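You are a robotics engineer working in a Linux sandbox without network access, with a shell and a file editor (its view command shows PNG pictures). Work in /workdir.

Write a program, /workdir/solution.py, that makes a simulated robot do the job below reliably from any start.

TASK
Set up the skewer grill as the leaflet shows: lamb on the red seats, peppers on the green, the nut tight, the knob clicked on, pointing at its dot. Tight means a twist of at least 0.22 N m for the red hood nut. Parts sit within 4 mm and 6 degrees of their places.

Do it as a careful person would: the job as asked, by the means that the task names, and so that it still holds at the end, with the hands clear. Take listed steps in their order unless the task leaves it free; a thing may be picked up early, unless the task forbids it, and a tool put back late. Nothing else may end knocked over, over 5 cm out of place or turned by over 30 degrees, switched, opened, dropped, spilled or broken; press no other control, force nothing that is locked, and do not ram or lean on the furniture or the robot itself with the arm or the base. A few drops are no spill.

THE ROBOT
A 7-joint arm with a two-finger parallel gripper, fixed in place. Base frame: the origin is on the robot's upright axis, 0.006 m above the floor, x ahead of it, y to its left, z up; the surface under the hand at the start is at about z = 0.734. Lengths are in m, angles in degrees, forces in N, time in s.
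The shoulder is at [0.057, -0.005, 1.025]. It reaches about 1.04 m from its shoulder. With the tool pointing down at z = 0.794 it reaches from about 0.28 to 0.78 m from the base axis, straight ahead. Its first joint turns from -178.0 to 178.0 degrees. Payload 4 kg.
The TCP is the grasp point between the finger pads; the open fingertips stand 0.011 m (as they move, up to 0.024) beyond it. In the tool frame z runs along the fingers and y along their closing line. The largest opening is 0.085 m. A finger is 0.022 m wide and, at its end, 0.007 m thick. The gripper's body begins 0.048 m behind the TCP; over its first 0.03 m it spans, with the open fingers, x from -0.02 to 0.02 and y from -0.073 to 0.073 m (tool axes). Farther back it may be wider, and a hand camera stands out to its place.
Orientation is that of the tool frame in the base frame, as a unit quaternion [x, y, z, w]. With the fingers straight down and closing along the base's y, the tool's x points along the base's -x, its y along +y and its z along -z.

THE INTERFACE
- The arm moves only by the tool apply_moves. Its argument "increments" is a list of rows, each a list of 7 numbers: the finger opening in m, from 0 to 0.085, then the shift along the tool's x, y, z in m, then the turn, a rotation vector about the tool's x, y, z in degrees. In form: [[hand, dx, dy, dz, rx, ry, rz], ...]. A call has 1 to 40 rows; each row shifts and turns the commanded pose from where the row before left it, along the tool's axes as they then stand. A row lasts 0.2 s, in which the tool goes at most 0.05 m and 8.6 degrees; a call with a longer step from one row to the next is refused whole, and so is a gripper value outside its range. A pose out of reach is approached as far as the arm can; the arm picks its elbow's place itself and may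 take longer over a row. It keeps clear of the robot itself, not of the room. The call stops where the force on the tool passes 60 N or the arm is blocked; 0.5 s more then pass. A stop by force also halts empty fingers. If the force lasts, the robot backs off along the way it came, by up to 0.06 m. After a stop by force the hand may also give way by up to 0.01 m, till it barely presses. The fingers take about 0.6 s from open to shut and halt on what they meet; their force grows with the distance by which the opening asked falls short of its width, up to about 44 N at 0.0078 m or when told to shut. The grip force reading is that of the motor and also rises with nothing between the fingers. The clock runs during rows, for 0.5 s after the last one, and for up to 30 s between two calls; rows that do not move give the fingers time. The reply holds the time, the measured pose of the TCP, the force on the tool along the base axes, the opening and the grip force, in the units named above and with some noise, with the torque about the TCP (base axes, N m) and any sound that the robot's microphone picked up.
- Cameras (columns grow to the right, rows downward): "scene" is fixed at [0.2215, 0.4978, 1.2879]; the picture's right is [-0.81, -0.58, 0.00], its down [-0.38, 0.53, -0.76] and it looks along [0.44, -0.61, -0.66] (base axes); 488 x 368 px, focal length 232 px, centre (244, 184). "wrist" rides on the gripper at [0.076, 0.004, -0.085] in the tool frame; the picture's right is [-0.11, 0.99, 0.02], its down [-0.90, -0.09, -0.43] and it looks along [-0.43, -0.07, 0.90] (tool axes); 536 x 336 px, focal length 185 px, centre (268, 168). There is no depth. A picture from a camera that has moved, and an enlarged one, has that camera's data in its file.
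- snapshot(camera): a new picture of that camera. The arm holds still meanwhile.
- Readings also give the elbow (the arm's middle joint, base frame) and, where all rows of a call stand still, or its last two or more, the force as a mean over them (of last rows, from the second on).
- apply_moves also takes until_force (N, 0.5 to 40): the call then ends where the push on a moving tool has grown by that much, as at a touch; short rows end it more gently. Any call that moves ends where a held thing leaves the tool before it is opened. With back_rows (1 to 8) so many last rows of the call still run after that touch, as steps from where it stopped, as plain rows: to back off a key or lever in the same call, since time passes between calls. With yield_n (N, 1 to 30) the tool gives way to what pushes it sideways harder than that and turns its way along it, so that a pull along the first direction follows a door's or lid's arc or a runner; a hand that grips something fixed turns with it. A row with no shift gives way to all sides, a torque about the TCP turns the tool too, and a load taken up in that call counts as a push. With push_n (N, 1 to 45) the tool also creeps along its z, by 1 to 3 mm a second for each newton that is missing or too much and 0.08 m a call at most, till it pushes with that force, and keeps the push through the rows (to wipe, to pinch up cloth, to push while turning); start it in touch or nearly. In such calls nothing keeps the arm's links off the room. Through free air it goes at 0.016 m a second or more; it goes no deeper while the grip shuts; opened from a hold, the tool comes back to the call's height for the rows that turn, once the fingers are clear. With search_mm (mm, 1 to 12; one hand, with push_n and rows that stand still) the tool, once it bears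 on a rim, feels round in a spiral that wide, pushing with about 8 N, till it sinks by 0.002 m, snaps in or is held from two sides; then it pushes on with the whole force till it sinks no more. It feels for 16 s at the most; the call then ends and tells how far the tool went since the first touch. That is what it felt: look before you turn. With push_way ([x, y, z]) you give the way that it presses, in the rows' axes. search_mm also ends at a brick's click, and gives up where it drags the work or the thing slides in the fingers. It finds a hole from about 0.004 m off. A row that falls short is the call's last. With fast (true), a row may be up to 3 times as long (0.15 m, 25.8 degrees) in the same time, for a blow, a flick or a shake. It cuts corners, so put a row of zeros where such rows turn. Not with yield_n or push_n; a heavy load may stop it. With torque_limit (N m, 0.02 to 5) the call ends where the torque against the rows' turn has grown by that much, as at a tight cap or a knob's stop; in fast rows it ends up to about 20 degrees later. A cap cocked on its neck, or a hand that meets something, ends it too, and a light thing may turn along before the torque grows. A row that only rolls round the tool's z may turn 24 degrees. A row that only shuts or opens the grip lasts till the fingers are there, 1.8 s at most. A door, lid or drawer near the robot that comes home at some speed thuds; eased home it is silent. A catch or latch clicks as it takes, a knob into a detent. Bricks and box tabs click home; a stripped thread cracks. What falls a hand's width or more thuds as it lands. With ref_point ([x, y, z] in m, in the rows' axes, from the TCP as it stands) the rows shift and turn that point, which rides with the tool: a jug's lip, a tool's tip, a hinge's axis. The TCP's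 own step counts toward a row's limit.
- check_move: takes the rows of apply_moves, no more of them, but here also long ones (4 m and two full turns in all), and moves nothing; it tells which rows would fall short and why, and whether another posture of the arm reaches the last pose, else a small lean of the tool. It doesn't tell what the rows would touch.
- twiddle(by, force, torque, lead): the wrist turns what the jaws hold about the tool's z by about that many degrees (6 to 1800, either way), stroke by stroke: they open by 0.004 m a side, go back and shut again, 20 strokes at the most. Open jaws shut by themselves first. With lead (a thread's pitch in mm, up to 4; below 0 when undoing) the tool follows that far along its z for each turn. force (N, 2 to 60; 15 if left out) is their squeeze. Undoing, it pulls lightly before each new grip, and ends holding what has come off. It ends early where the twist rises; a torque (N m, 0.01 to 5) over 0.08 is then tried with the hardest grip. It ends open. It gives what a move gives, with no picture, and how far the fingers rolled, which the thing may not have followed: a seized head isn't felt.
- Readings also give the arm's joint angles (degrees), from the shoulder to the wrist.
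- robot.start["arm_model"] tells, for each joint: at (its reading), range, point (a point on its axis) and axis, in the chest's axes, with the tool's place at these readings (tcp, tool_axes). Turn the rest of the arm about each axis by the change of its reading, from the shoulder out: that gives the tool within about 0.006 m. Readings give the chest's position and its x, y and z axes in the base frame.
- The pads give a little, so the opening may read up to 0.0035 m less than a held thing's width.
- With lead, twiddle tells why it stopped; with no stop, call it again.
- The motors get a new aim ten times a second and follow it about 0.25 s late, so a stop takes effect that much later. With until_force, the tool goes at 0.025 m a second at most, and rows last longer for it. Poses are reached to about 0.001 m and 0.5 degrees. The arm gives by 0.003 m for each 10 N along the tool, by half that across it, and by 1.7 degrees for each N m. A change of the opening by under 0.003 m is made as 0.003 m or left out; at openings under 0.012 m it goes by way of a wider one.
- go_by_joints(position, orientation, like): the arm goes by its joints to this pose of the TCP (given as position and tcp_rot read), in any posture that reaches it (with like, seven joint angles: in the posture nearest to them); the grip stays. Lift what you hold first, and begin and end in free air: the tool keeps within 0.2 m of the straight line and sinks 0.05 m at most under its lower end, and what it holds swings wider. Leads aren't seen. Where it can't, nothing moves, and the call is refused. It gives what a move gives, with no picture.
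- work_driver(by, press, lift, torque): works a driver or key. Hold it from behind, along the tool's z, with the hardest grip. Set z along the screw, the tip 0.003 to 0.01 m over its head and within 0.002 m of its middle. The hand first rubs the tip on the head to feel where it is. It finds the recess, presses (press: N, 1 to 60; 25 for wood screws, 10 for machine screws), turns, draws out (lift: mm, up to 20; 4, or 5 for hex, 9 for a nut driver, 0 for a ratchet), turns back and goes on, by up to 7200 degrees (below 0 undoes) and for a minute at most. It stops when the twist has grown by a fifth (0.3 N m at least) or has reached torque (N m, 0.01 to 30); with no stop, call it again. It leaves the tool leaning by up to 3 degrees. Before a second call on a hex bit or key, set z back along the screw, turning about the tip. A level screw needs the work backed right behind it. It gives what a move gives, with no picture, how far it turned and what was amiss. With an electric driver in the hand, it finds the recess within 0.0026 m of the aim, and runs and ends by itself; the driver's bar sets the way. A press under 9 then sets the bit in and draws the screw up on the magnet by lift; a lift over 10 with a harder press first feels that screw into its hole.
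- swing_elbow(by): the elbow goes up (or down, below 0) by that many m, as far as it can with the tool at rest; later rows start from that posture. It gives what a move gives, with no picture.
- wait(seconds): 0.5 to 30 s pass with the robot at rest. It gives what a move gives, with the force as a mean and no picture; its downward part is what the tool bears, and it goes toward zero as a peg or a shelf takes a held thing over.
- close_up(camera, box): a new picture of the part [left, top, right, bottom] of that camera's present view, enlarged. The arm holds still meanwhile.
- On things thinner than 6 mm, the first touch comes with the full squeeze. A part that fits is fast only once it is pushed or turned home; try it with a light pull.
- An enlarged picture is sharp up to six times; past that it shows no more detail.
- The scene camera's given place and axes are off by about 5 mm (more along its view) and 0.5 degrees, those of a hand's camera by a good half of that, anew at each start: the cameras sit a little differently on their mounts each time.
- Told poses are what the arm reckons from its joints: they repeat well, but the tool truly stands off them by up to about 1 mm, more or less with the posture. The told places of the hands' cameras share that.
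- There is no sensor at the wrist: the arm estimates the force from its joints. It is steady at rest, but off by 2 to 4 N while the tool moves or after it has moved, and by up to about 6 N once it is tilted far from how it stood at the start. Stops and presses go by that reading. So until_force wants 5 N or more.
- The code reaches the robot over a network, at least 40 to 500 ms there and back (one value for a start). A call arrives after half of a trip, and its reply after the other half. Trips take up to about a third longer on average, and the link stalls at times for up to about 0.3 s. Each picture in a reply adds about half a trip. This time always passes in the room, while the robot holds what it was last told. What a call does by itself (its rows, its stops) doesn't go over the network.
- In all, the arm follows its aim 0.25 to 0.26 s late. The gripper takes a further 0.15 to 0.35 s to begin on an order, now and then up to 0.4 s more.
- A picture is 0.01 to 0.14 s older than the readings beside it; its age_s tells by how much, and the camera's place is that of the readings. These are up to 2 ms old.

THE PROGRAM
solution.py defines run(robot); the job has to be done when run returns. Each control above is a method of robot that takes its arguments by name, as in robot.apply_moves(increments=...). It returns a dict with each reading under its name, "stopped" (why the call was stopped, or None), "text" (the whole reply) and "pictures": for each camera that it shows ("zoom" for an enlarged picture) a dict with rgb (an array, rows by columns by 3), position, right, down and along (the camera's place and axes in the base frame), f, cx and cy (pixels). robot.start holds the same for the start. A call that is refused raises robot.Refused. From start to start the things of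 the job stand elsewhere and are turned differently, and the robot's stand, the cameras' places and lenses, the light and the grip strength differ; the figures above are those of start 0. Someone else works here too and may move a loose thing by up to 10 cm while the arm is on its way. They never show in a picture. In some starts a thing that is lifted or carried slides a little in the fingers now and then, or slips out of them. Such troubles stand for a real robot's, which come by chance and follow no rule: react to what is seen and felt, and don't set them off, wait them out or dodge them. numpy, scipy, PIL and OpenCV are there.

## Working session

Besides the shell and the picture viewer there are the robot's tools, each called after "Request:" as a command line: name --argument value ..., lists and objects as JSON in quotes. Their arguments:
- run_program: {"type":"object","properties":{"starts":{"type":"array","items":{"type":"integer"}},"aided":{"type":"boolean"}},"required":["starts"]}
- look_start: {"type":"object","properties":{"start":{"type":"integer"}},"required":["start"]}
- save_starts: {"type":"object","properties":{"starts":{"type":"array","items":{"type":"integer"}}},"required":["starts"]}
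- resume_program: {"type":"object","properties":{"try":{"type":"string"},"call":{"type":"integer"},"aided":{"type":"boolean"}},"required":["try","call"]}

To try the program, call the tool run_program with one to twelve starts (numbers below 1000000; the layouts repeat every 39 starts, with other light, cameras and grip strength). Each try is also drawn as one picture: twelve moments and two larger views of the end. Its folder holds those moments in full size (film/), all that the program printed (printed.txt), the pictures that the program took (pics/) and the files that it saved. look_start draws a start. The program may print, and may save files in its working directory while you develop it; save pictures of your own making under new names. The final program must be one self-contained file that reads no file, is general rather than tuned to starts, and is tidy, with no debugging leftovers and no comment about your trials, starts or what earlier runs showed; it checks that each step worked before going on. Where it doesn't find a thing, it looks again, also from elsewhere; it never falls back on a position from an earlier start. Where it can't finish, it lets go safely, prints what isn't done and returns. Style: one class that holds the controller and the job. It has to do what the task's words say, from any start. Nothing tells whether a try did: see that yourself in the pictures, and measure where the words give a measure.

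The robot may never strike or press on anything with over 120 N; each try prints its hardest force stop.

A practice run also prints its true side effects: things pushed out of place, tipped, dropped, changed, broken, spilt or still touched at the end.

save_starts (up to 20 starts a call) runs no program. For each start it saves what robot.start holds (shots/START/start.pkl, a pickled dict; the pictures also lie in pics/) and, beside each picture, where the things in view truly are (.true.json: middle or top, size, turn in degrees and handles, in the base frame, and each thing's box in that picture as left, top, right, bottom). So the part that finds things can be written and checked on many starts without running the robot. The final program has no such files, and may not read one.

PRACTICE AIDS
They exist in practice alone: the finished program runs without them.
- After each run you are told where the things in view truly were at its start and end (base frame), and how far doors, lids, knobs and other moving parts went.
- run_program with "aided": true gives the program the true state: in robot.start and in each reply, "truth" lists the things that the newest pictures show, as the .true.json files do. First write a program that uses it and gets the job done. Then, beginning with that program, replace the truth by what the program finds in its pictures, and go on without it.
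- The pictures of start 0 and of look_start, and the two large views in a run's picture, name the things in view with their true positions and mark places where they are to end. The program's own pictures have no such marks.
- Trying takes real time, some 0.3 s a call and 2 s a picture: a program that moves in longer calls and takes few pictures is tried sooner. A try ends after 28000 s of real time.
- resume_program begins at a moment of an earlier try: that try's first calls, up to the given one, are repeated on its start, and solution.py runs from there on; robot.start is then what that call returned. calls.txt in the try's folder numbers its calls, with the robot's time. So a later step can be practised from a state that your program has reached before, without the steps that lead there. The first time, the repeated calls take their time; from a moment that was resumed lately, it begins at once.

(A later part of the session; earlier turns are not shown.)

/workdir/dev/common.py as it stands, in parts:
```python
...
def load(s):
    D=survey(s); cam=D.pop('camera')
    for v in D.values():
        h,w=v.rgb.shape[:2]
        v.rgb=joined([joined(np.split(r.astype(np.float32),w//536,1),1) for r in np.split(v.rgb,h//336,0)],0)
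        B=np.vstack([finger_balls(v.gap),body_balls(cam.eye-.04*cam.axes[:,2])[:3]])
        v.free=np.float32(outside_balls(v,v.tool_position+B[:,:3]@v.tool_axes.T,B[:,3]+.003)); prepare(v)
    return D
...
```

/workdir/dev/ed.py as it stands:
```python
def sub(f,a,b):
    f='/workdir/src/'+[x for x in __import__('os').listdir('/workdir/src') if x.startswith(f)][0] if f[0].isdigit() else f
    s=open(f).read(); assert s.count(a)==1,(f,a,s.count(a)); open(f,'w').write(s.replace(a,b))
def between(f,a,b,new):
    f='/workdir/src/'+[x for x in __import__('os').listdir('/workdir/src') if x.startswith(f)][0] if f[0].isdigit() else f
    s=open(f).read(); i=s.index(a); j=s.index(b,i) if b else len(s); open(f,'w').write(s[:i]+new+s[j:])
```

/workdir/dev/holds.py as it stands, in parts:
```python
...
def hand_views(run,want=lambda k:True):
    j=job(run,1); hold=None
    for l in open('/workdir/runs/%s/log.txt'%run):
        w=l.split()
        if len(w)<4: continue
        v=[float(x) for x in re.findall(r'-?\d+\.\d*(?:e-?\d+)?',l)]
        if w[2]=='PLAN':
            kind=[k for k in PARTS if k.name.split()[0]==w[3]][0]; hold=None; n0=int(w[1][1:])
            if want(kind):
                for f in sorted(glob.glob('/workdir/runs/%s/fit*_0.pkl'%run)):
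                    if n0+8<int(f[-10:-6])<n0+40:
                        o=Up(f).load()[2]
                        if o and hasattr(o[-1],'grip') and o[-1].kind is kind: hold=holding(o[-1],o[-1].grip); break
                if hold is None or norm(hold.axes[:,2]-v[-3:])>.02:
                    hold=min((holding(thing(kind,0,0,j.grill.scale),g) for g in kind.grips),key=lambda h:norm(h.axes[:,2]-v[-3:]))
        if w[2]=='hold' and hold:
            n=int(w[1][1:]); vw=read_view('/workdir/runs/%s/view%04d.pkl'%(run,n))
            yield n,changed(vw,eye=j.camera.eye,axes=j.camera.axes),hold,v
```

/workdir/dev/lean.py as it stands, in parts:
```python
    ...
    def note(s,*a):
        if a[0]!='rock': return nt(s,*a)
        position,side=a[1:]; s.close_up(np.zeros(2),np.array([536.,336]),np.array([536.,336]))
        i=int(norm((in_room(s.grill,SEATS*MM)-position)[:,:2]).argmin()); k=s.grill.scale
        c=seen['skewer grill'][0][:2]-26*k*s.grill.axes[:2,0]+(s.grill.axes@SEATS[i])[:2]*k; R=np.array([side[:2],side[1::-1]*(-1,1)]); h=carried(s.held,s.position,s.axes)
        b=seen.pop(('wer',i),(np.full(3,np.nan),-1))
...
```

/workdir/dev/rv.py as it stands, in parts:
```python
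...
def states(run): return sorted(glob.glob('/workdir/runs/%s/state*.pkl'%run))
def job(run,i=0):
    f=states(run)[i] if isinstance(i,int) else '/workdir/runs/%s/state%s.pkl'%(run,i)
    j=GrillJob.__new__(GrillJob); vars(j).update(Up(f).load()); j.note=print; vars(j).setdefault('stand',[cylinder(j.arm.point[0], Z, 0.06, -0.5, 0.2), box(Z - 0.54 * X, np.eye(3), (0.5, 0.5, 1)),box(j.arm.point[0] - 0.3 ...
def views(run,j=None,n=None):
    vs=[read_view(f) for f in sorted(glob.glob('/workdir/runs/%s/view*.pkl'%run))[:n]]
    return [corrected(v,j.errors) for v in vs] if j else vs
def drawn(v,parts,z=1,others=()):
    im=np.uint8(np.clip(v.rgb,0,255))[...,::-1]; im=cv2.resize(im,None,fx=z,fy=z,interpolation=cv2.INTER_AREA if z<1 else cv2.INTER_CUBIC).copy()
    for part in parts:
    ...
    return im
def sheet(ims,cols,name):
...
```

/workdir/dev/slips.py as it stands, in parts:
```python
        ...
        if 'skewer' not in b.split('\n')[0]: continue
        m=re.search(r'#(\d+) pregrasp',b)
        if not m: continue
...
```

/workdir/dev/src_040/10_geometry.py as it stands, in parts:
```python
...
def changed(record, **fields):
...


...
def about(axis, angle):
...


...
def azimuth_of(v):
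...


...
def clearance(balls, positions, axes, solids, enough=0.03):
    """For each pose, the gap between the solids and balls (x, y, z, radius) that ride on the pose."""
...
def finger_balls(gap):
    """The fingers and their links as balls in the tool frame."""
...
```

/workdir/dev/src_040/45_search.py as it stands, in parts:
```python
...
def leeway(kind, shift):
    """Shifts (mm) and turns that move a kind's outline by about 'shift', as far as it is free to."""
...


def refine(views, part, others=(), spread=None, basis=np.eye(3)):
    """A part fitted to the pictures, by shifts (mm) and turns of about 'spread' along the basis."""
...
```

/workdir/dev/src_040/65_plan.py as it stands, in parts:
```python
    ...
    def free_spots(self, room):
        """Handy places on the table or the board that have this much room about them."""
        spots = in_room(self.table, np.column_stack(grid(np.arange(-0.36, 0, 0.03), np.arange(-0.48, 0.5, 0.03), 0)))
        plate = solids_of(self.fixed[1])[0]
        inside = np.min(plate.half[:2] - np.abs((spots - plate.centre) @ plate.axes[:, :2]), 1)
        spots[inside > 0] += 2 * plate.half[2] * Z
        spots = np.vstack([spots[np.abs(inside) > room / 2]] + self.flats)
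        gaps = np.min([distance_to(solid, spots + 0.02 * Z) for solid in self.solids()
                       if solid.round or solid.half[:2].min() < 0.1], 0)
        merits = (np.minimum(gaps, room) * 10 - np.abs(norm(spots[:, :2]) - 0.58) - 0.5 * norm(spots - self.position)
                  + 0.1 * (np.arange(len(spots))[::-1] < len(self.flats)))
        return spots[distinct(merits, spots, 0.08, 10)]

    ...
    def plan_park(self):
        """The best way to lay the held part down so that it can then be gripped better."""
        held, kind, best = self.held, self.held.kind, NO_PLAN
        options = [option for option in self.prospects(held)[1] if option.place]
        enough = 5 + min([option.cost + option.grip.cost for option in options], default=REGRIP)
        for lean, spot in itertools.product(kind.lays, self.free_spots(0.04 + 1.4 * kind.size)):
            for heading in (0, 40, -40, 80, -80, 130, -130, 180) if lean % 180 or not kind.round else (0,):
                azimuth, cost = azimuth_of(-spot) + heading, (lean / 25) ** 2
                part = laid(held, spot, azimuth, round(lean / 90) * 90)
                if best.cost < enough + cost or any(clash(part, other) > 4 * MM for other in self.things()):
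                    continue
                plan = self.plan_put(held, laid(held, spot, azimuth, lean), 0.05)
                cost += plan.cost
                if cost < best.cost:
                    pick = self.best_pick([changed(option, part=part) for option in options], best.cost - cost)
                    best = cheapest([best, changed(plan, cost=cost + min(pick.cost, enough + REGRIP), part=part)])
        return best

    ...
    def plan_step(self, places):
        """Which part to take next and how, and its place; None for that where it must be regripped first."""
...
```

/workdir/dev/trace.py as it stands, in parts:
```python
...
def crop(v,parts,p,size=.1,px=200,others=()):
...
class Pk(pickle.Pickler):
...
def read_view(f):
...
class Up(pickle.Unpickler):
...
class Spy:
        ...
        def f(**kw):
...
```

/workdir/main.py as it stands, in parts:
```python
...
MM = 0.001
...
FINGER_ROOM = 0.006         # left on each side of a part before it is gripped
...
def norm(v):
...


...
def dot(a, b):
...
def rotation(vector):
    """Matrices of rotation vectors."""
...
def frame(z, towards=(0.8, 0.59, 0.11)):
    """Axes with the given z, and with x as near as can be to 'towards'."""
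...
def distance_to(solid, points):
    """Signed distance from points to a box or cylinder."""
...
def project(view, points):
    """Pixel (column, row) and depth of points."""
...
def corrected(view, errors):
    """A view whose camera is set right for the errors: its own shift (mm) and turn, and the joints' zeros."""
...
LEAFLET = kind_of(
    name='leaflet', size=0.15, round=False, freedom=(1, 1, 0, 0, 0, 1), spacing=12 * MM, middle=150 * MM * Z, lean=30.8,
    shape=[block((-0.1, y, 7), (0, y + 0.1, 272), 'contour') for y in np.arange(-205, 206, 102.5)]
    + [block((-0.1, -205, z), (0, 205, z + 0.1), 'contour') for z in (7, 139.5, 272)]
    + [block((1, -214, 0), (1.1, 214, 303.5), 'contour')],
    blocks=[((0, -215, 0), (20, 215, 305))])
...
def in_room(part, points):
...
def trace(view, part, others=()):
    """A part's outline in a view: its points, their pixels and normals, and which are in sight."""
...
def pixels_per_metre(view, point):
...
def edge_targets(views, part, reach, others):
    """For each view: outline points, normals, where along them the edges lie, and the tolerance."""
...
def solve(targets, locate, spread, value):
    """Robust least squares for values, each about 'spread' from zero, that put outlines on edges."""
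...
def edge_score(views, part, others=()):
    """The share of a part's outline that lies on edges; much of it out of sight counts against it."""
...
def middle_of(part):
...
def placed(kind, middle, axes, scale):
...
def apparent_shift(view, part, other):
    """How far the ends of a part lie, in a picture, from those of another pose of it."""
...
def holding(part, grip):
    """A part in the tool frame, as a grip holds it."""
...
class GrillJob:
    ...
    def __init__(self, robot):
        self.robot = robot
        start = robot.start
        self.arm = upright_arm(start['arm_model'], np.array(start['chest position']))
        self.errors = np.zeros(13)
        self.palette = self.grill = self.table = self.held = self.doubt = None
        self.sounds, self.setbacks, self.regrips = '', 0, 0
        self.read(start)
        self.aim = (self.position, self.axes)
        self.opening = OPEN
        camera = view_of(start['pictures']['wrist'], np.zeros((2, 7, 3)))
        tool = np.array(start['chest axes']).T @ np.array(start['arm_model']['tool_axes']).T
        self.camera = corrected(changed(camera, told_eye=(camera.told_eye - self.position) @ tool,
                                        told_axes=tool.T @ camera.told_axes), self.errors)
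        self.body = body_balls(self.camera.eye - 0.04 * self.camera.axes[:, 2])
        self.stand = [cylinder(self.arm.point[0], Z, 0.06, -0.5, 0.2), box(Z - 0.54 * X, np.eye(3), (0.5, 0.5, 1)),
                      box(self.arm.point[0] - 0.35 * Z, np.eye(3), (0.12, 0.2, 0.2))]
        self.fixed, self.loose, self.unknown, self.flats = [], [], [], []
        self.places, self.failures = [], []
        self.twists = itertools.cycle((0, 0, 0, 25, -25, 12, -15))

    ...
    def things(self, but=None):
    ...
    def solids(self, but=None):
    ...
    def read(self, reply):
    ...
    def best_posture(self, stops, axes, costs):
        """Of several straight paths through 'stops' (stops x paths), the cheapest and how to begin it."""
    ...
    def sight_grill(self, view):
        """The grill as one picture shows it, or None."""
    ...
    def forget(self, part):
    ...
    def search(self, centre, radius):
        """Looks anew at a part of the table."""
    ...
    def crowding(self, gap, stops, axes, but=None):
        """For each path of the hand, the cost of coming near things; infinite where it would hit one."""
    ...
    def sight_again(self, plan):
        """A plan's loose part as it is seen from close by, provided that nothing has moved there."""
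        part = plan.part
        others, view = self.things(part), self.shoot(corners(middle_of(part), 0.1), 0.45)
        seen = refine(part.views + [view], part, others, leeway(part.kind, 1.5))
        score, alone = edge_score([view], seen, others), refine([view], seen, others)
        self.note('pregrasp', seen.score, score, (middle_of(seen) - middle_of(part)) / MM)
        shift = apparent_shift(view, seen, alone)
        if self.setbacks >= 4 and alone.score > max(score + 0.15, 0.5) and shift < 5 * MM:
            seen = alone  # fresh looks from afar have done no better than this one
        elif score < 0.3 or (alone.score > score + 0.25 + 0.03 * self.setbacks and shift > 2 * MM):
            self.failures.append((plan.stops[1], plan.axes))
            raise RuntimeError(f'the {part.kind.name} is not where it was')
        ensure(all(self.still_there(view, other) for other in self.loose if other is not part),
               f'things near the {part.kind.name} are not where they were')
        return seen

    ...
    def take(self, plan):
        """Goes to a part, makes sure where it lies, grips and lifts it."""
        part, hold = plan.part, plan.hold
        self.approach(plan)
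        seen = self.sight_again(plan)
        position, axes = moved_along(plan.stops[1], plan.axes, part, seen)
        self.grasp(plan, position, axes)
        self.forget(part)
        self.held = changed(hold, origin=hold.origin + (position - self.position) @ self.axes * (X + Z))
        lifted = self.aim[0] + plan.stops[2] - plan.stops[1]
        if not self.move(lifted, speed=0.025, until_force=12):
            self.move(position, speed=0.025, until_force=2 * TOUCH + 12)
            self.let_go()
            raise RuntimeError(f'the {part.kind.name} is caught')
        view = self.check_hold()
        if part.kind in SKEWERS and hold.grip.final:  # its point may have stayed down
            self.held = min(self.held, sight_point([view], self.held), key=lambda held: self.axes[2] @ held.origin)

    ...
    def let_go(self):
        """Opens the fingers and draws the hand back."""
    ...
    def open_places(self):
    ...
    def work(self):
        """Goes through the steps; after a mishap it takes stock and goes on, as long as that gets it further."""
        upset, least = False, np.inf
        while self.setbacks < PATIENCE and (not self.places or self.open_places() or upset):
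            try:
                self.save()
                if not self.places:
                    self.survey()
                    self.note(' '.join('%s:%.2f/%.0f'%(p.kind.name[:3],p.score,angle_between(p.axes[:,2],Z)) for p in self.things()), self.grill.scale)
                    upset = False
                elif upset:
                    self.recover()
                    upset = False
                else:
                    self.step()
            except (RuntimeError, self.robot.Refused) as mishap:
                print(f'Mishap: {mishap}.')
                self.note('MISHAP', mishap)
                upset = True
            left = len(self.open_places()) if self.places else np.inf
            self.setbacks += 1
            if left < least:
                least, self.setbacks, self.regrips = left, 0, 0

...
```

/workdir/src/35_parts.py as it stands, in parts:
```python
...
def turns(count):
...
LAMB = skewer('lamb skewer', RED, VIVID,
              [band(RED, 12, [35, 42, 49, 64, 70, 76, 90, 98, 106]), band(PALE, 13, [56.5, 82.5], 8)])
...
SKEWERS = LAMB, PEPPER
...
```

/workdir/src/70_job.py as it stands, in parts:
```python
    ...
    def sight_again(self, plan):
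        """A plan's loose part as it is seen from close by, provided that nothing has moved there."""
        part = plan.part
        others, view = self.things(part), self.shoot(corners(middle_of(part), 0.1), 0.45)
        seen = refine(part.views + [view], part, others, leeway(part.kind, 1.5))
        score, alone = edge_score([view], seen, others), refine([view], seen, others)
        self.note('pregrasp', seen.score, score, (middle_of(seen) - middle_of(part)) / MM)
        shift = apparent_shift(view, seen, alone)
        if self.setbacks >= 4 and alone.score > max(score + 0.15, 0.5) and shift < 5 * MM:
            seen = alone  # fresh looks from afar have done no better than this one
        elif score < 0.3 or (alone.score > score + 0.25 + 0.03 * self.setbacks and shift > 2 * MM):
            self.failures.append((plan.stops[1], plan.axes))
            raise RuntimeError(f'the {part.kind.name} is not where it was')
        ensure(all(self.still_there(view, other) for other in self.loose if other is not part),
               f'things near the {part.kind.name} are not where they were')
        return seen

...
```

```bash
cd /workdir; sed -n 68,80p src/35_parts.py; sed -n '/^def fingertip/,/^def link_motions/p' src/10_geometry.py; cat > /tmp/p97.py <<'E'
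exec(open('/workdir/dev/rv.py').read())
j=job('054_start97','0701')
print('table',j.table.origin,j.flats)
for part in j.loose:
  if part.kind in SKEWERS:
    print(part.kind.name,in_room(part,np.outer((0,.14),Z)),part.score)
    for grip in part.kind.grips[2:6]:
        hold=holding(part,grip); spins=about(Z,turns(24))
        axes=part.axes@about(Z,azimuth_of(part.axes[2]))@spins@hold.axes.T
        positions=part.origin-axes@hold.origin
        k=np.argsort(axes[:,2,2])[:1]; positions,axes=positions[k],axes[k]
        stops=np.array([positions-0.065*axes[...,2],positions,positions+0.055*Z])
        S=j.solids(part)
        fg=[clearance(finger_balls(hold.width+2*FINGER_ROOM),positions,axes,[s])[0]/MM for s in S]; bg=[clearance(j.body,positions,axes,[s])[0]/MM for s in S]
        print('  ',axes[0,:,2],positions[0],'crowd',j.crowding(hold.width+2*FINGER_ROOM,stops,axes,part),'finger %.1f body %.1f'%(min(fg),min(bg)),'posture',j.best_posture(stops,axes,np.zeros(1)).cost)
E
python /tmp/p97.py; ./lg -a 613 750 054_start97 | grep found; cat > /tmp/v.py <<'E'
exec(open('/workdir/dev/rv.py').read())
j=job('054_start97','0701'); p=[p for p in j.loose if p.kind is LAMB][0]
sheet([crop(v,[p],middle_of(p),.24,380) for v in p.views],4,'a')
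E
python /tmp/v.py
```

```text
def handle_grip(pitch, beyond):
    """A grip on a skewer's handle whose fingertips reach 'beyond' its axis."""
    sine, cosine = np.abs(np.sin(np.radians(pitch))), np.cos(np.radians(pitch))
    final = 35 <= pitch <= 60
    return grip(12.6, 134 - 9 * cosine, pitch, (beyond - 11 * abs(cosine)) / sine, final=final,
                cost=(12 - beyond) / 4 + (abs(pitch - 48) / 15 if final else 1))


def press(top, pitch, spin):
    """Shut fingers, whose lowest edge bears on the middle of a part's top."""
    return low_grip(0, top + 11 / np.sin(np.radians(pitch)), pitch, top, cost=pitch / 10, spin=spin)


def fingertip(gap):
    """How far the fingertips stand beyond the TCP at an opening."""
    return np.sqrt(0.0572 ** 2 - (gap / 2 - 0.005) ** 2) - 0.0329


def finger_balls(gap):
    """The fingers and their links as balls in the tool frame."""
    tip, rows = fingertip(gap), []
    for side in (-1, 1):
        pad, back, joint, knuckle = side * (gap / 2 + np.array([0.0035, 0.010, 0.008, 0.025]))
        for x in (-1, -1 / 3, 1 / 3, 1):
            rows.append(ball_row((x * 0.0078, pad, tip - 0.003), (x * 0.0078, pad, tip - 0.036), 0.0036))
        for x in (-1, 0, 1):
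            rows += [ball_row((x * 0.004, back, tip - 0.011), (x * 0.004, back, tip - 0.04), 0.004),
                     ball_row((x * 0.013, joint, tip - 0.044), (x * 0.013, side * 0.013, -0.078), 0.007),
                     ball_row((x * 0.008, joint, tip - 0.044), (x * 0.008, knuckle, tip - 0.051), 0.007),
                     ball_row((x * 0.008, knuckle, tip - 0.051), (x * 0.008, side * 0.067, tip - 0.108), 0.007)]
    return np.vstack(rows)


def body_balls(camera_housing):
    """The palm, the wrist and what is mounted on them as balls in the tool frame."""
    rows = [ball_row((0, -0.015, -0.068), (0, 0.015, -0.068), 0.019),
            ball_row((0, -0.05, -0.095), (0, 0.05, -0.095), 0.02),
            ball_row((0, 0, -0.138), (0, 0, -0.31), 0.05),
            ball_row((0.04, 0, -0.15), camera_housing, 0.014),
            ball_row(camera_housing - 0.008 * Y, camera_housing + 0.008 * Y, 0.028),
            ball_row((0.072, -0.028, -0.198), (0.072, 0.028, -0.198), 0.033)]
    rows += [ball_row((-0.051, y, -0.112), (-0.051, y, -0.142), 0.017) for y in (-0.008, 0.008)]
    return np.vstack(rows)


# ---------------------------------------------------------------- the arm

def link_motions(arm, joints):
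table [ 0.808 -0.069  0.733] [array([ 0.435, -0.244,  0.743]), array([0.611, 0.271, 0.744]), array([0.692, 0.134, 0.744]), array([0.516, 0.263, 0.734]), array([0.701, 0.279, 0.744]), array([0.634, 0.181, 0.743]), array([0.63 , 0.35 , 0.744])]
pepper skewer [[ 0.61  -0.462  0.754]
 [ 0.728 -0.389  0.746]] 0.7107348441329984
   [-0.605 -0.375 -0.702] [ 0.732 -0.387  0.763] crowd [inf] finger 5.8 body -28.7 posture inf
   [-0.605 -0.375 -0.702] [ 0.729 -0.388  0.759] crowd [inf] finger 2.5 body -28.3 posture inf
   [-0.48  -0.297 -0.825] [ 0.73  -0.388  0.764] crowd [inf] finger 5.6 body -3.6 posture inf
   [-0.48  -0.297 -0.825] [ 0.728 -0.389  0.761] crowd [inf] finger 2.3 body -3.8 posture inf
lamb skewer [[0.577 0.296 0.76 ]
 [0.455 0.232 0.743]] 0.6746159560114088
   [ 0.669  0.355 -0.653] [0.45  0.229 0.759] crowd [0.] finger 2.9 body 30.0 posture inf
   [ 0.669  0.355 -0.653] [0.453 0.231 0.756] crowd [2.188] finger -0.2 body 30.0 posture inf
   [ 0.547  0.29  -0.786] [0.453 0.23  0.761] crowd [0.] finger 2.7 body 30.0 posture inf
   [ 0.547  0.29  -0.786] [0.455 0.232 0.757] crowd [3.439] finger -0.5 body 30.0 posture inf
#658 found lamb [0.515 0.263 0.751] 0.66 97
#701 found lamb [0.516 0.264 0.752] 0.67 97
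#744 found lamb [0.517 0.264 0.751] 0.68 98
```

View /workdir/v/a.png

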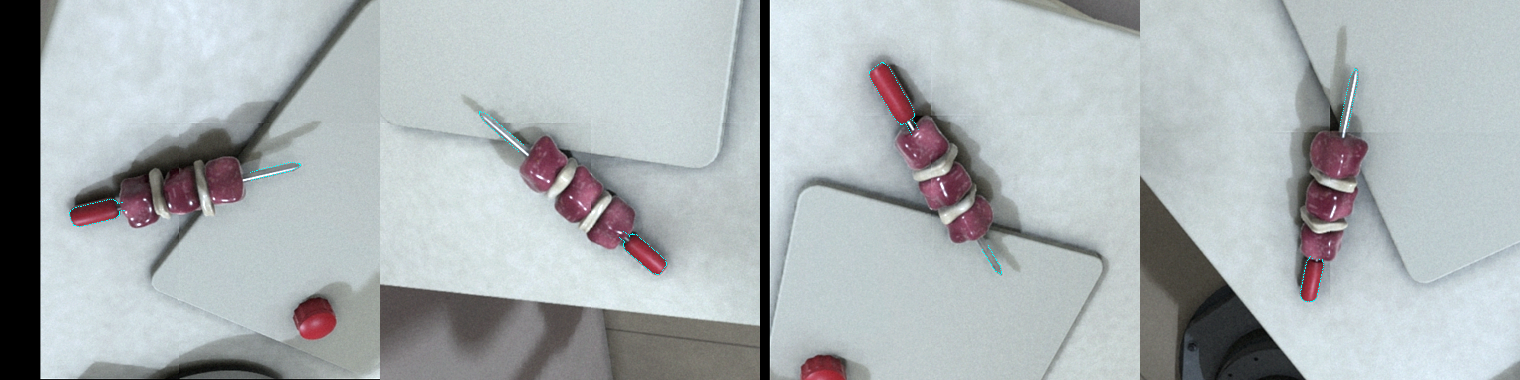

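```bash
cd /workdir; cat > /tmp/e.py <<'E'
exec(open('dev/ed.py').read())
sub('50',"self.places, self.failures = [], []","self.places, self.failures, self.parked = [], [], []")
sub('65','''"""Handy places on the table or the board that have this much room about them."""''','''"""Handy places on the table or the board that have this much room about them and were not just tried."""''')
sub('65','''        gaps = np.min([distance_to(solid, spots + 0.02 * Z)''','''        for tried in self.parked:
            spots = spots[norm(spots - tried) > 0.06]
        gaps = np.min([distance_to(solid, spots + 0.02 * Z)''')
sub('65','''        for lean, spot in itertools.product(kind.lays''','''        droop = 9 if kind in SKEWERS else 0  # a lying skewer's handle may sink
        for lean, spot in itertools.product(kind.lays''')
sub('65',"round(lean / 90) * 90)","round(lean / 90) * 90 + droop)")
sub('70','''        self.let_go()
        self.search(middle_of(plan.part), 0.1)''','''        self.let_go()
        self.parked.append(middle_of(plan.part))
        self.search(middle_of(plan.part), 0.1)''')
sub('70',"least, self.setbacks, self.regrips = left, 0, 0","least, self.setbacks, self.regrips, self.parked = left, 0, 0, []")
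E
grep -q droop src/65_plan.py || python /tmp/e.py; python final.py; sed -i "s/j.note=print; vars(j)/j.note=print; vars(j).setdefault('parked',[]); vars(j)/" dev/rv.py; cat > /tmp/p97.py <<'E'
exec(open('/workdir/dev/rv.py').read())
j=job('054_start97','0701'); part=[p for p in j.loose if p.kind is LAMB][0]
plan=j.plan_step([p for p in j.open_places() if p.kind is LAMB]); j.forget(part); j.held=plan.hold; j.position=plan.stops[2]; j.axes=plan.axes; j.joints=plan.joints
for i in range(5):
    t=time.time(); p=j.plan_park(); print(p.cost,middle_of(p.part),p.part.axes[:,2],'%.1fs'%(time.time()-t)); j.parked.append(middle_of(p.part))
E
python /tmp/p97.py; ./lg -a 340 1480 054_start96 | grep "PLAN\|pregrasp\|found" | cut -c1-90 | sed 's/ \[-*0\.[0-9]* 0\. .*//' | tr '\n' ';' | cut -c1-5000; cat > /tmp/c96.py <<'E'
exec(open('/workdir/dev/rv.py').read())
for r in ('054_start96','054_start99','054_start101','054_start97','054_start91'):
    j=job(r,1); print(r,j.errors,j.grill.origin,j.grill.scale)
r='054_start96'; j=job(r,1); vs=views(r,None,12)
for v in vs:
    s=j.sight_grill(v); print(v.file[-8:-4],s and round(s.score,2),round(edge_score([corrected(v,j.errors)],j.grill),2),end='; ')
print()
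for p in j.loose: print(p.kind.name[:4],middle_of(p),round(p.score,2),end='; ')
sheet([drawn(corrected(v,j.errors),[j.grill],min(330/v.rgb.shape[0],520/v.rgb.shape[1])) for v in vs[:9]],3,'a')
E
python /tmp/c96.py
```

```text
2185 lines; over 120: 0
15.191094589195757 [0.516 0.263 0.756] [-0.385 -0.91  -0.156] 0.8s
16.162594854103954 [0.535 0.189 0.756] [-0.502 -0.851 -0.156] 0.9s
16.078097523326907 [0.566 0.305 0.756] [-0.869 -0.469 -0.156] 0.6s
15.04608932972383 [0.63  0.35  0.767] [-0.353 -0.922 -0.156] 0.6s
15.64087915187406 [0.552 0.371 0.756] [-0.82  -0.551 -0.156] 0.5s
#342 PLAN lamb [0.705 -0.159 0.753] -13.12 [-0.055 -0.032 0.044];#349 pregrasp 0.53 0.18 [0.142 -0.173 -0.133];#397 PLAN pepper [0.679 -0.292 0.753] -13.5 [-0.055 0.032 0.044];#401 pregrasp 0.49 0.29 [1.2 1.5 0.1];#450 found pepper [0.684 -0.291 0.823] 0.45 3;#450 PLAN pepper [0.704 -0.249 0.753] -12.76 [-0.055 0.032 0.044];#454 pregrasp 0.5 0.34 [1.6 -0.8 -0.3];REFUSED 463 go_by_joints it found no way there; nothing moved [-3. 37. 11. 68. -6. 58. 7.];REFUSED 465 go_by_joints it found no way there; nothing moved [-15. 39. 0. 59. -49. 70. -9;#1471 PLAN hood [0.461 -0.17 0.751] -12.6;#1477 pregrasp 0.47 0.67 [1.3 0.1 1.8];
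054_start96 [ 4.87   0.954  0.644 -0.025  0.12  -0.01  -0.001  0.026 -0.012 -0.054  0.038  0.018 -0.001] [0.656 0.034 0.742] 0.9912975183092059
054_start99 [ 0.745 -0.76  -0.639 -0.027 -0.352  0.163  0.     0.04  -0.058 -0.078  0.032 -0.036 -0.034] [0.492 0.2   0.733] 0.9436747622994226
054_start101 [-0.121  2.063  4.467 -0.227 -0.23   0.045  0.     0.097 -0.001 -0.005 -0.026 -0.018 -0.015] [0.526 0.289 0.746] 1.0570198740358336
054_start97 [ 1.584 -1.046 -0.7   -0.32  -0.098  0.151 -0.001 -0.048 -0.188 -0.013 -0.004 -0.063 -0.023] [ 0.601 -0.016  0.733] 0.9924454373562017
054_start91 [ 0.694 -0.207 -2.299 -0.085  0.112  0.106  0.    -0.045 -0.04   0.016  0.085 -0.071 -0.009] [0.587 0.067 0.743] 1.0141900867539575
0006 0.7 0.69; 0012 0.73 0.73; 0018 0.7 0.71; 0024 0.63 0.63; 0030 0.64 0.57; 0037 0.6 0.61; 0043 0.62 0.64; 0049 0.72 0.71; 0053 0.61 0.6; 0057 0.63 0.57; 0061 0.63 0.6; 0065 0.62 0.62; 
lamb [ 0.769 -0.172  0.764] 0.68; lamb [ 0.708 -0.157  0.822] 0.65; lamb [ 0.705 -0.114  0.822] 0.64; pepp [ 0.759 -0.394  0.757] 0.58; pepp [ 0.706 -0.25   0.823] 0.57; pepp [ 0.683 -0.292  0.822] 0.55; hood [ 0.461 -0.17   0.766] 0.46; guar [0.802 0.343 0.807] 0.56; knob [0.71  0.205 0.763] 0.65; nut [0.708 0.283 0.762] 0.76; cup [0.601 0.348 0.767] 0.53; cup [0.523 0.228 0.767] 0.52; cup [0.633 0.234 0.767] 0.51; cup [0.599 0.284 0.767] 0.51; cup [0.497 0.28  0.767] 0.5; cup [0.492 0.374 0.767] 0.5; 
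```

View /workdir/v/a.png

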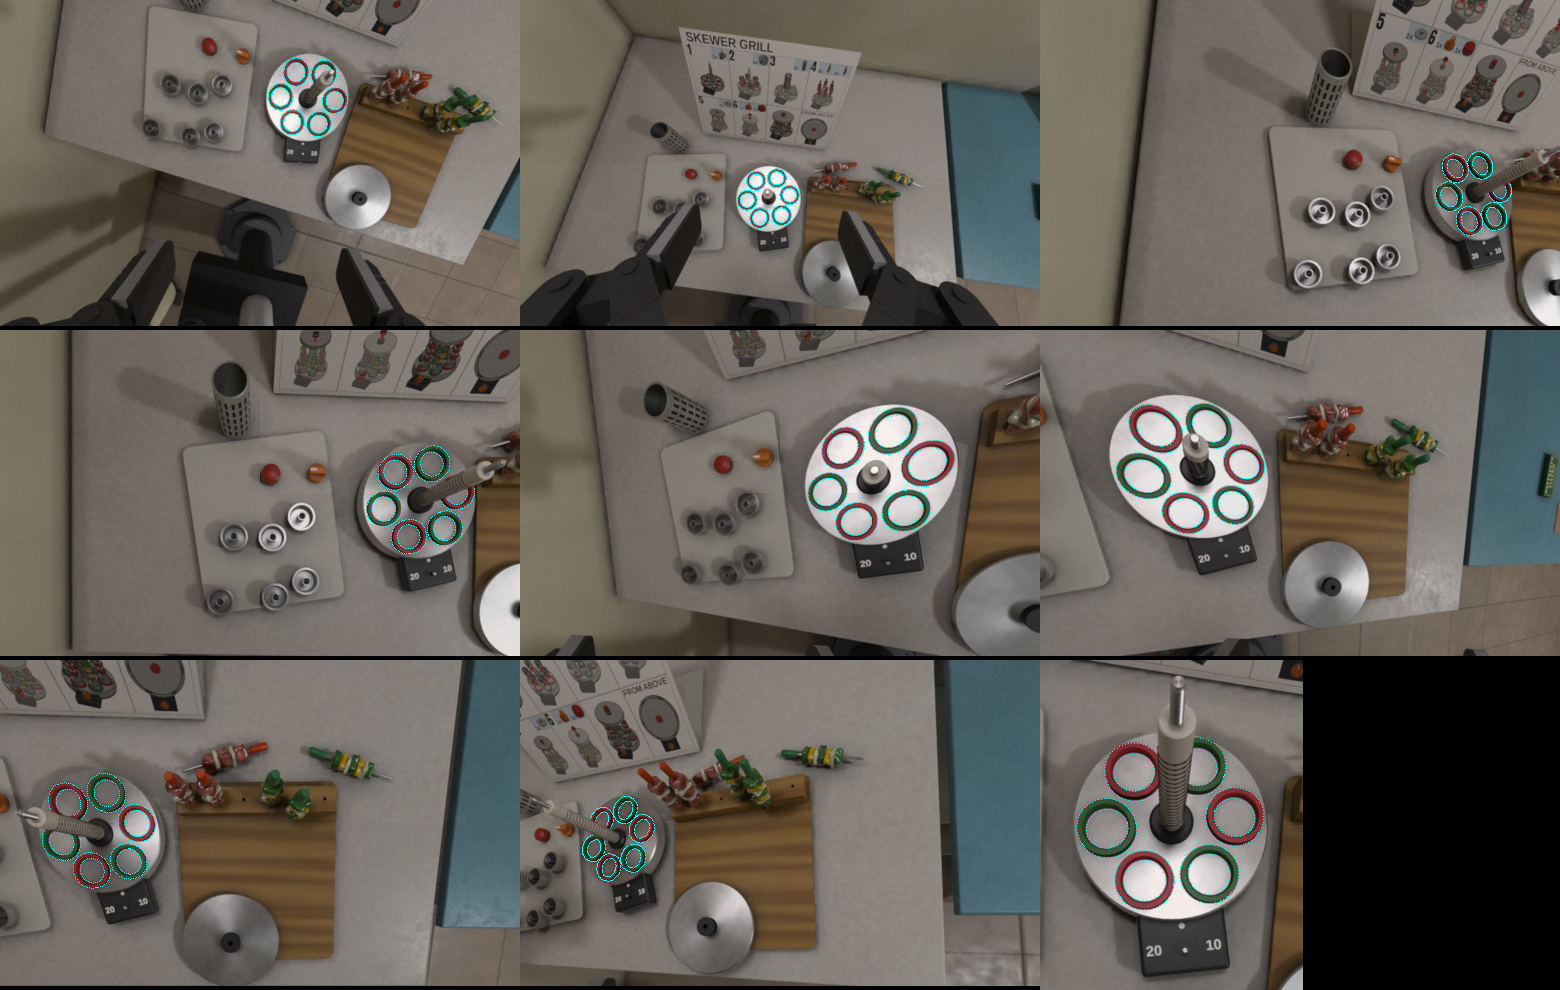

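```bash
cd /workdir; sed -n '/^def arm_error/,/^def inverse/p' src/10_geometry.py; sed -n '/^def project/,/^def corrected/p;/^def view_of/,/^def outside/p' src/20_pictures.py; sed -n '/^def best_views/,/^def spread_over/p' src/45_search.py; cat > dev/ba_prep.py <<'E'
# collect sightings (survey) and held-out close sightings for calibration experiments
exec(open('/workdir/dev/rv.py').read())
import re
from multiprocessing import Pool
def light(t): return changed(t,view=Record(**{k:v for k,v in vars(t.view).items() if k not in('rgb','edges','colours','free','fields','palette')}))
def one(r):
  try:
    j=job(r,1); n=int(states(r)[1][-8:-4]); fs=[f for f in sorted(glob.glob('/workdir/runs/%s/view*.pkl'%r)) if int(f[-8:-4])<=n]
    vs=[corrected(read_view(f),j.errors) for f in fs][:16]; parts=[j.grill]+j.fixed+j.loose; T=[]; H=[]
    for i,p in enumerate(parts):
        others=j.things(p)
        for k,v in enumerate(vs):
            if trace(v,p,others)[3].mean()>.5 and (i==0 or k>=2):
                s=refine([v],p,others if i else (),leeway(p.kind,2))
                if s.score>.45: T.append((i,k,s.score,light(edge_targets([v],s,MM,others if i else ())[0])))
    for m in re.finditer(r'#(\d+) pregrasp',open('/workdir/runs/%s/log.txt'%r).read()):
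        w,p0,others,a,k,p=Up('/workdir/runs/%s/fit%04d_0.pkl'%(r,int(m[1]))).load(); v=w[-1]
        d=[norm(middle_of(q)-middle_of(p))+(q.kind is not p.kind) for q in parts]; i=int(np.argmin(d))
        if d[i]<.006:
            s=refine([v],p,others)
            if s.score>.5: H.append((i,int(m[1]),s.score,light(edge_targets([v],s,MM,others)[0])))
    Pk(open('/tmp/ba_%s.pkl'%r,'wb')).dump((j.errors,[changed(p,views=0) for p in parts],[(a,b,c,changed(t,view=Record(**{k:v for k,v in vars(t.view).items() if k!='file'}))) for a,b,c,t in T],[(a,b,c,changed(t,view=Record(**{k:v for k,v in vars(t.view).items() if k!='file'}))) for a,b,c,t in H]))
    return r,len(T),len(H)
  except Exception as e: return r,traceback.format_exc()[-300:]
with Pool(2) as p:
    for o in p.imap(one,sys.argv[1:]): print(o,flush=True)
E
time OMP_NUM_THREADS=1 OPENBLAS_NUM_THREADS=1 timeout 570 python dev/ba_prep.py 054_start96 054_start91 054_start99 054_start101 054_start103 054_start97 053_start94 053_start93 053_start89 053_start88 048_start111 048_start82
```

```text
def arm_error(lines, zero_errors):
    """The rotation and shift by which the hand stands off its told pose, given the joints' zero errors."""
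    turns = lines[0] * zero_errors[:, None]
    return rotation(turns.sum(0)), -np.radians(np.cross(turns, lines[1]).sum(0))


def inverse(arm, positions, axes, swivel):
def project(view, points):
    """Pixel (column, row) and depth of points."""
    local = (points - view.eye) @ view.axes
    depth = np.maximum(local[..., 2], 0.005)
    return view.middle + view.f * local[..., :2] / depth[..., None], depth


def corrected(view, errors):
def view_of(picture, lines):
    return Record(rgb=picture['rgb'], f=picture['f'], lines=lines,
                  middle=np.array([picture['cx'], picture['cy']]) - 0.5, told_eye=np.array(picture['position']),
                  told_axes=np.array([picture[key] for key in ('right', 'down', 'along')]).T)


def cropped(view, points):
    """The part of a view that holds the points."""
    pixels, size = project(view, points)[0].astype(int), np.array(view.free.shape[::-1])
    low, high = np.clip(pixels.min(0), 0, size - 16), np.clip(pixels.max(0), 16, size)
    images = {name: getattr(view, name)[low[1]:high[1], low[0]:high[0]].copy()
              for name in ('rgb', 'edges', 'colours', 'free')}
    return changed(view, middle=view.middle - low, fields={}, **images)


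def outside_balls(view, centres, radii):
def best_views(views, point, count=4):
    showing = [view for view in views if sample(view.free, project(view, point)[0]) > 0.5]
    return sorted(showing, key=lambda view: norm(view.eye - point))[:count]


def spread_over(centre, radius, step, heights=0):
('054_start96', 99, 30)
('054_start91', 123, 18)
('054_start99', 119, 16)
('054_start101', 103, 15)
('054_start103', 115, 16)
('054_start97', 128, 12)
('053_start94', 111, 16)
('053_start93', 129, 16)
('053_start89', 116, 16)
('053_start88', 126, 16)
('048_start111', 120, 16)
('048_start82', 117, 16)/workdir/dev/ba_prep.py:13: RuntimeWarning: Mean of empty slice.
  if trace(v,p,others)[3].mean()>.5 and (i==0 or k>=2):
numpy/_core/_methods.py:144: RuntimeWarning: invalid value encountered in scalar divide
  ret = ret.dtype.type(ret / rcount)
/workdir/dev/ba_prep.py:13: RuntimeWarning: Mean of empty slice.
  if trace(v,p,others)[3].mean()>.5 and (i==0 or k>=2):
numpy/_core/_methods.py:144: RuntimeWarning: invalid value encountered in scalar divide
  ret = ret.dtype.type(ret / rcount)

real	3m27.904s
user	6m28.877s
sys	0m3.160s
```

```bash
cd /workdir; cat > dev/ba.py <<'E'
exec(open('/workdir/dev/rv.py').read())
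def corr(v,e):
    w=corrected(v,e[:13])
    if len(e)>13: w.f=v.f*(1+e[13]/100)
    return w
def ba(e0,parts,T,prior,fixed=False,it=6):
    n=len(prior); e=np.zeros(n); e[:13]=e0; k=0.; P=np.zeros((len(parts),6))
    def res(e,k,p,i,t):
        q=parts[i]; q=placed(q.kind,middle_of(q)+p[:3]*MM,rotation(p[3:])@q.axes,q.scale+k*(q.kind is not LEAFLET))
        return (dot(project(corr(t.view,e),in_room(q,t.points))[0],t.normals)-t.places)*3/t.span
    free=np.array([np.r_[30,30,30,5,5,5]*np.maximum(np.array(q.kind.freedom,float),[1,1,1,1e-4,1e-4,1e-4]) for q in parts])
    sp=np.r_[prior,.03,free.ravel()]
    for slack in (10,3,1,1,1)[:it]:
        x=np.r_[e,k,P.ravel()]; A=np.diag(1/sp**2); b=x/sp**2
        for i,_,_,t in T:
            r=res(e,k,P[i],i,t); J=[(res(e+d,k,P[i],i,t)-r)/1e-4 for d in np.eye(n)*1e-4] if not fixed else [0*r]*n
            J+=[(res(e,k+1e-6,P[i],i,t)-r)/1e-6*(not fixed)]+[(res(e,k,P[i]+d,i,t)-r)/1e-4 for d in np.eye(6)*1e-4]
            J=np.array(J); w=t.weights/(1+(r/1.5/slack)**2)**2; ix=np.r_[:n+1,n+1+6*i:n+7+6*i]
            A[np.ix_(ix,ix)]+=(J*w)@J.T; b[ix]+=(J*w)@r
        x=x-np.linalg.solve(A,b); P=x[n+1:].reshape(-1,6)
        if not fixed: e,k=x[:n],x[n]
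    def miss(S):
        o=[]
        for i,_,_,t in S:
            r=res(e,k,P[i],i,t)*t.span/3; N=t.normals*t.weights[:,None]**.5
            o.append(norm(np.linalg.solve(N.T@N+.5*np.eye(2),N.T@(r*t.weights**.5)))/pixels_per_metre(t.view,middle_of(parts[i]))/MM)
        return np.array(o)
    return e,k,miss
if __name__=='__main__':
  for f in sorted(glob.glob('/tmp/ba_*.pkl')):
    e0,parts,T,H=Up(f).load(); o=f[-12:-4]
    TT=[t for t in T if t[0] not in (1,2)]
    for name,prior,fixed,S in (('now',[1]*3+[.1]*3+[.033]*7,True,TT),('ba',[1]*3+[.1]*3+[.033]*7,False,TT),('wide',[2]*3+[.2]*3+[.1]*7,False,TT),('f',[1]*3+[.1]*3+[.033]*7+[.3],False,TT),('all',[2]*3+[.2]*3+[.1]*7,False,TT+H)):
        e,k,miss=ba(e0,parts,S,np.array(prior),fixed); h=miss(H); o+=' | %s %.2f %.2f/%.1f'%(name,miss(TT).mean(),h.mean(),np.percentile(h,90))
        if name=='f': o+=' f%.2f'%e[13]
        if '96' in f: print(name,e,k)
    print(o,flush=True)
E
time timeout 570 python dev/ba.py
```

```text
start111 | now 0.42 0.69/0.9 | ba 0.36 0.44/0.7 | wide 0.35 0.44/0.7 | f 0.35 0.42/0.7 f-0.07 | all 0.36 0.24/0.4
_start82 | now 0.44 0.59/1.1 | ba 0.41 0.52/0.9 | wide 0.40 0.52/0.9 | f 0.40 0.51/0.9 f0.18 | all 0.41 0.26/0.6
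_start88 | now 0.46 0.49/0.8 | ba 0.33 0.39/0.7 | wide 0.33 0.39/0.7 | f 0.33 0.39/0.7 f-0.10 | all 0.34 0.22/0.4
_start89 | now 0.47 0.68/1.0 | ba 0.44 0.66/1.0 | wide 0.44 0.66/1.0 | f 0.44 0.66/1.0 f0.04 | all 0.48 0.23/0.5
_start93 | now 0.48 0.58/0.9 | ba 0.47 0.48/0.9 | wide 0.45 0.48/0.9 | f 0.45 0.49/0.9 f-0.06 | all 0.47 0.23/0.5
_start94 | now 0.46 0.82/1.4 | ba 0.37 0.71/1.6 | wide 0.37 0.72/1.6 | f 0.37 0.72/1.6 f-0.06 | all 0.40 0.28/0.6
start101 | now 0.44 0.61/1.0 | ba 0.35 0.42/0.7 | wide 0.35 0.42/0.7 | f 0.34 0.41/0.7 f-0.04 | all 0.40 0.27/0.6
start103 | now 0.46 0.79/1.3 | ba 0.37 0.81/1.4 | wide 0.37 0.78/1.4 | f 0.37 0.81/1.4 f-0.02 | all 0.43 0.34/0.6
_start91 | now 0.43 0.88/1.1 | ba 0.42 0.90/1.3 | wide 0.42 0.90/1.3 | f 0.38 0.89/1.3 f-0.07 | all 0.51 0.29/0.6
now [ 4.87   0.954  0.644 -0.025  0.12  -0.01  -0.001  0.026 -0.012 -0.054  0.038  0.018 -0.001] 0.0
ba [ 4.458  1.403  0.323  0.018  0.149  0.024  0.001  0.045  0.024 -0.056  0.042  0.016 -0.002] 0.0020064029531335972
wide [ 4.46   1.449  0.32   0.023  0.148  0.027  0.011  0.05   0.027 -0.063  0.041  0.021 -0.001] 0.00198287771095553
f [ 4.441  1.075  1.285 -0.018  0.149  0.026  0.001  0.022  0.027 -0.048  0.041  0.004 -0.    -0.232] 0.0018872467164885549
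all [ 3.843  1.134  0.146 -0.023  0.184  0.086  0.009  0.016 -0.007 -0.001  0.035 -0.012  0.075] 0.0021948584563902633
_start96 | now 0.56 1.41/2.1 | ba 0.48 1.18/1.8 | wide 0.48 1.19/1.9 | f 0.49 1.18/1.8 f-0.23 | all 0.62 0.45/1.0
_start97 | now 0.44 0.66/1.3 | ba 0.34 0.74/1.2 | wide 0.34 0.73/1.3 | f 0.34 0.69/1.1 f-0.14 | all 0.41 0.25/0.6
_start99 | now 0.60 1.25/1.9 | ba 0.53 0.78/1.3 | wide 0.53 0.78/1.3 | f 0.52 0.66/1.1 f-0.40 | all 0.54 0.36/0.8
real	0m56.011s
user	0m55.327s
sys	0m0.087s
```

```bash
cd /workdir; cat > dev/pg.py <<'E'
exec(open('/workdir/dev/rv.py').read())
import re,warnings; warnings.simplefilter('ignore')
from multiprocessing import Pool
def one(r):
    log=open('/workdir/runs/%s/log.txt'%r).read(); out=[]; n=c=0; big=[]
    for m in re.finditer(r'#(\d+) pregrasp.*\n(.*)',log):
        w,p0,others,a,k,seen=Up('/workdir/runs/%s/fit%04d_0.pkl'%(r,int(m[1]))).load(); view=w[-1]; n+=1
        bad='is not where' in m[2]; score=edge_score([view],seen,others)
        near=refine([view],seen,others,(1.2,1.2,0,0,0,0),frame(middle_of(seen)-view.eye)); d=norm(near.origin-seen.origin)/MM
        use=near if near.score>score+.1 else changed(seen,score=score); c+=use is near
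        if use is near and d>2 and not bad: big.append('%s%s:%.1f(%.2f>%.2f)'%(seen.kind.name[:3],m[1],d,score,near.score))
        alone=refine([view],use,others); sh=apparent_shift(view,use,alone)/MM
        bad2=use.score<.3 or (alone.score>use.score+.25 and sh>2)
        if bad or bad2: out.append('  %s %s %d%d s%.2f near %.2f d%.1f alone %.2f sh%.1f'%(m[1],seen.kind.name[:3],bad,bad2,score,near.score,d,alone.score,sh))
    return '\n'.join(['%s n%d moved %d %s'%(r,n,c,' '.join(big))]+out)
with Pool(2) as p:
    for o in p.imap(one,sys.argv[1:]): print(o,flush=True)
E
time OMP_NUM_THREADS=1 OPENBLAS_NUM_THREADS=1 timeout 575 python dev/pg.py $(cd runs; ls -d 054_* 053_* 037_* 034_*)
```

```text
034_start71 n20 moved 3 
  586 lam 11 s0.27 near 0.29 d3.7 alone 0.74 sh9.3
034_start72 n17 moved 0 
034_start74 n19 moved 1 
034_start78 n20 moved 4 
034_start86 n21 moved 1 
  694 hoo 10 s0.42 near 0.64 d1.1 alone 0.67 sh0.5
034_start87 n17 moved 1 
037_start43 n19 moved 7 
  662 lam 10 s0.55 near 0.82 d0.8 alone 0.80 sh5.2
  714 lam 10 s0.43 near 0.62 d1.0 alone 0.70 sh0.8
037_start58 n10 moved 2 
  208 cup 10 s0.50 near 0.76 d1.0 alone 0.77 sh0.2
037_start65 n9 moved 0 
  123 cup 11 s0.07 near 0.11 d2.7 alone 0.17 sh7.0
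037_start90 n25 moved 1 
  988 hoo 11 s0.04 near 0.04 d0.8 alone 0.09 sh7.1
053_start88 n17 moved 1 
053_start89 n19 moved 0 
053_start91 n9 moved 9 
  112 cup 10 s0.18 near 0.66 d3.7 alone 0.67 sh0.2
  167 cup 10 s0.21 near 0.64 d3.8 alone 0.65 sh0.3
  221 cup 10 s0.23 near 0.60 d2.7 alone 0.60 sh0.1
  275 cup 10 s0.26 near 0.74 d2.8 alone 0.75 sh0.2
  329 cup 10 s0.27 near 0.66 d2.6 alone 0.66 sh0.3
  383 cup 10 s0.26 near 0.68 d3.0 alone 0.70 sh0.1
  437 cup 10 s0.28 near 0.69 d1.9 alone 0.70 sh0.4
  492 cup 10 s0.27 near 0.76 d2.2 alone 0.76 sh0.2
  549 cup 10 s0.27 near 0.77 d2.0 alone 0.77 sh0.0
053_start92 n11 moved 0 
  1035 cup 11 s0.13 near 0.15 d0.6 alone 0.19 sh1.9
  2399 cup 11 s0.12 near 0.12 d0.2 alone 0.31 sh9.0
053_start93 n17 moved 1 
053_start94 n18 moved 3 
  527 lam 10 s0.25 near 0.74 d1.3 alone 0.69 sh0.8
054_start101 n17 moved 1 
  121 cup 11 s0.04 near 0.07 d1.1 alone 0.13 sh14.1
054_start103 n17 moved 4 
054_start91 n21 moved 6 
  354 lam 10 s0.43 near 0.73 d0.9 alone 0.74 sh7.5
  524 lam 10 s0.46 near 0.76 d1.1 alone 0.75 sh4.3
054_start96 n33 moved 25 
  349 lam 10 s0.18 near 0.62 d1.6 alone 0.62 sh3.8
  401 pep 10 s0.29 near 0.50 d1.2 alone 0.65 sh4.0
  494 lam 10 s0.22 near 0.65 d1.1 alone 0.68 sh8.3
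  547 lam 10 s0.09 near 0.76 d1.6 alone 0.77 sh5.9
  600 lam 10 s0.10 near 0.72 d1.6 alone 0.77 sh6.6
  654 pep 10 s0.26 near 0.66 d1.5 alone 0.74 sh5.5
  707 pep 10 s0.29 near 0.55 d1.3 alone 0.57 sh5.1
  802 lam 10 s0.14 near 0.74 d1.6 alone 0.74 sh4.7
  854 lam 10 s0.12 near 0.70 d1.7 alone 0.66 sh5.0
  953 lam 10 s0.45 near 0.71 d0.6 alone 0.71 sh6.1
  1005 lam 10 s0.10 near 0.80 d1.3 alone 0.80 sh5.3
  1146 lam 10 s0.25 near 0.78 d1.5 alone 0.77 sh5.7
  1199 lam 10 s0.16 near 0.81 d2.0 alone 0.67 sh2.5
  1292 pep 10 s0.42 near 0.75 d1.0 alone 0.66 sh4.0
054_start97 n32 moved 0 
054_start99 n20 moved 1 
real	3m4.406s
user	5m54.970s
sys	0m3.349s
```

```bash
cd /workdir; cat > /tmp/e.py <<'E'
s=open('src/70_job.py').read()
a=s.index('        score, alone = edge_score([view], seen, others)'); b=s.index('            self.failures.append((plan.stops[1], plan.axes))\n            raise RuntimeError(f\'the {part.kind.name} is not where')
s=s[:a]+'''        seen.score = edge_score([view], seen, others)
        shifted = refine([view], seen, others, (1.2, 1.2, 0, 0, 0, 0), frame(middle_of(seen) - view.eye))
        if shifted.score > seen.score + 0.1:  # the arm errs a little differently in each posture
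            seen = shifted
        alone = refine([view], seen, others)
        self.note('pregrasp', alone.score, seen.score, (middle_of(seen) - middle_of(part)) / MM)
        tilted = alone.score > seen.score + 0.25 + 0.03 * self.setbacks and apparent_shift(view, seen, alone) > 2 * MM
        if seen.score < 0.3 or tilted:
'''+s[b:]
open('src/70_job.py','w').write(s)
E
grep -q "errs a little" src/70_job.py || python /tmp/e.py; python final.py; cat > /tmp/v.py <<'E'
exec(open('/workdir/dev/rv.py').read())
import re
L=[]
for f in glob.glob('/workdir/runs/0[345]*/log.txt'):
    for m in re.finditer(r'#(\d+) grill (\S+) (\d+) (.*)',open(f).read()): L.append((float(m[2]),f.split('/')[3],int(m[1]),m[3],m[4]))
L.sort(); print(len(L)); [print(l) for l in L[:8]]
ims=[]
for s,r,n,*_ in L[:2]:
    vs,p0,others,a,k,p=Up(sorted(glob.glob('/workdir/runs/%s/fit%04d_*.pkl'%(r,n)))[-1]).load(); v=vs[-1]
    ims.append(drawn(v,[p],min(520/v.rgb.shape[0],780/v.rgb.shape[1]),others))
sheet(ims,2,'a')
E
python /tmp/v.py
```

```text
2187 lines; over 120: 0
570
(0.25, '054_start99', 959, '741', '[0.6 1.1 0. ]')
(0.29, '048_start84', 851, '435', '[ 1.9 -0.9  0. ]')
(0.3, '030_start62', 898, '666', '[0.154 0.189 0.   ]')
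(0.34, '030_start62', 291, '837', '[1.2 0.9 0. ]')
(0.34, '033_start75', 753, '477', '[ 0.7 -1.5  0. ]')
(0.35, '033_start71', 844, '187', '[-1.2 -0.3  0. ]')
(0.36, '054_start91', 1005, '522', '[ 1.3  0.8 -0. ]')
(0.37, '030_start62', 321, '116', '[ 0.638 -0.384 -0.   ]')
```

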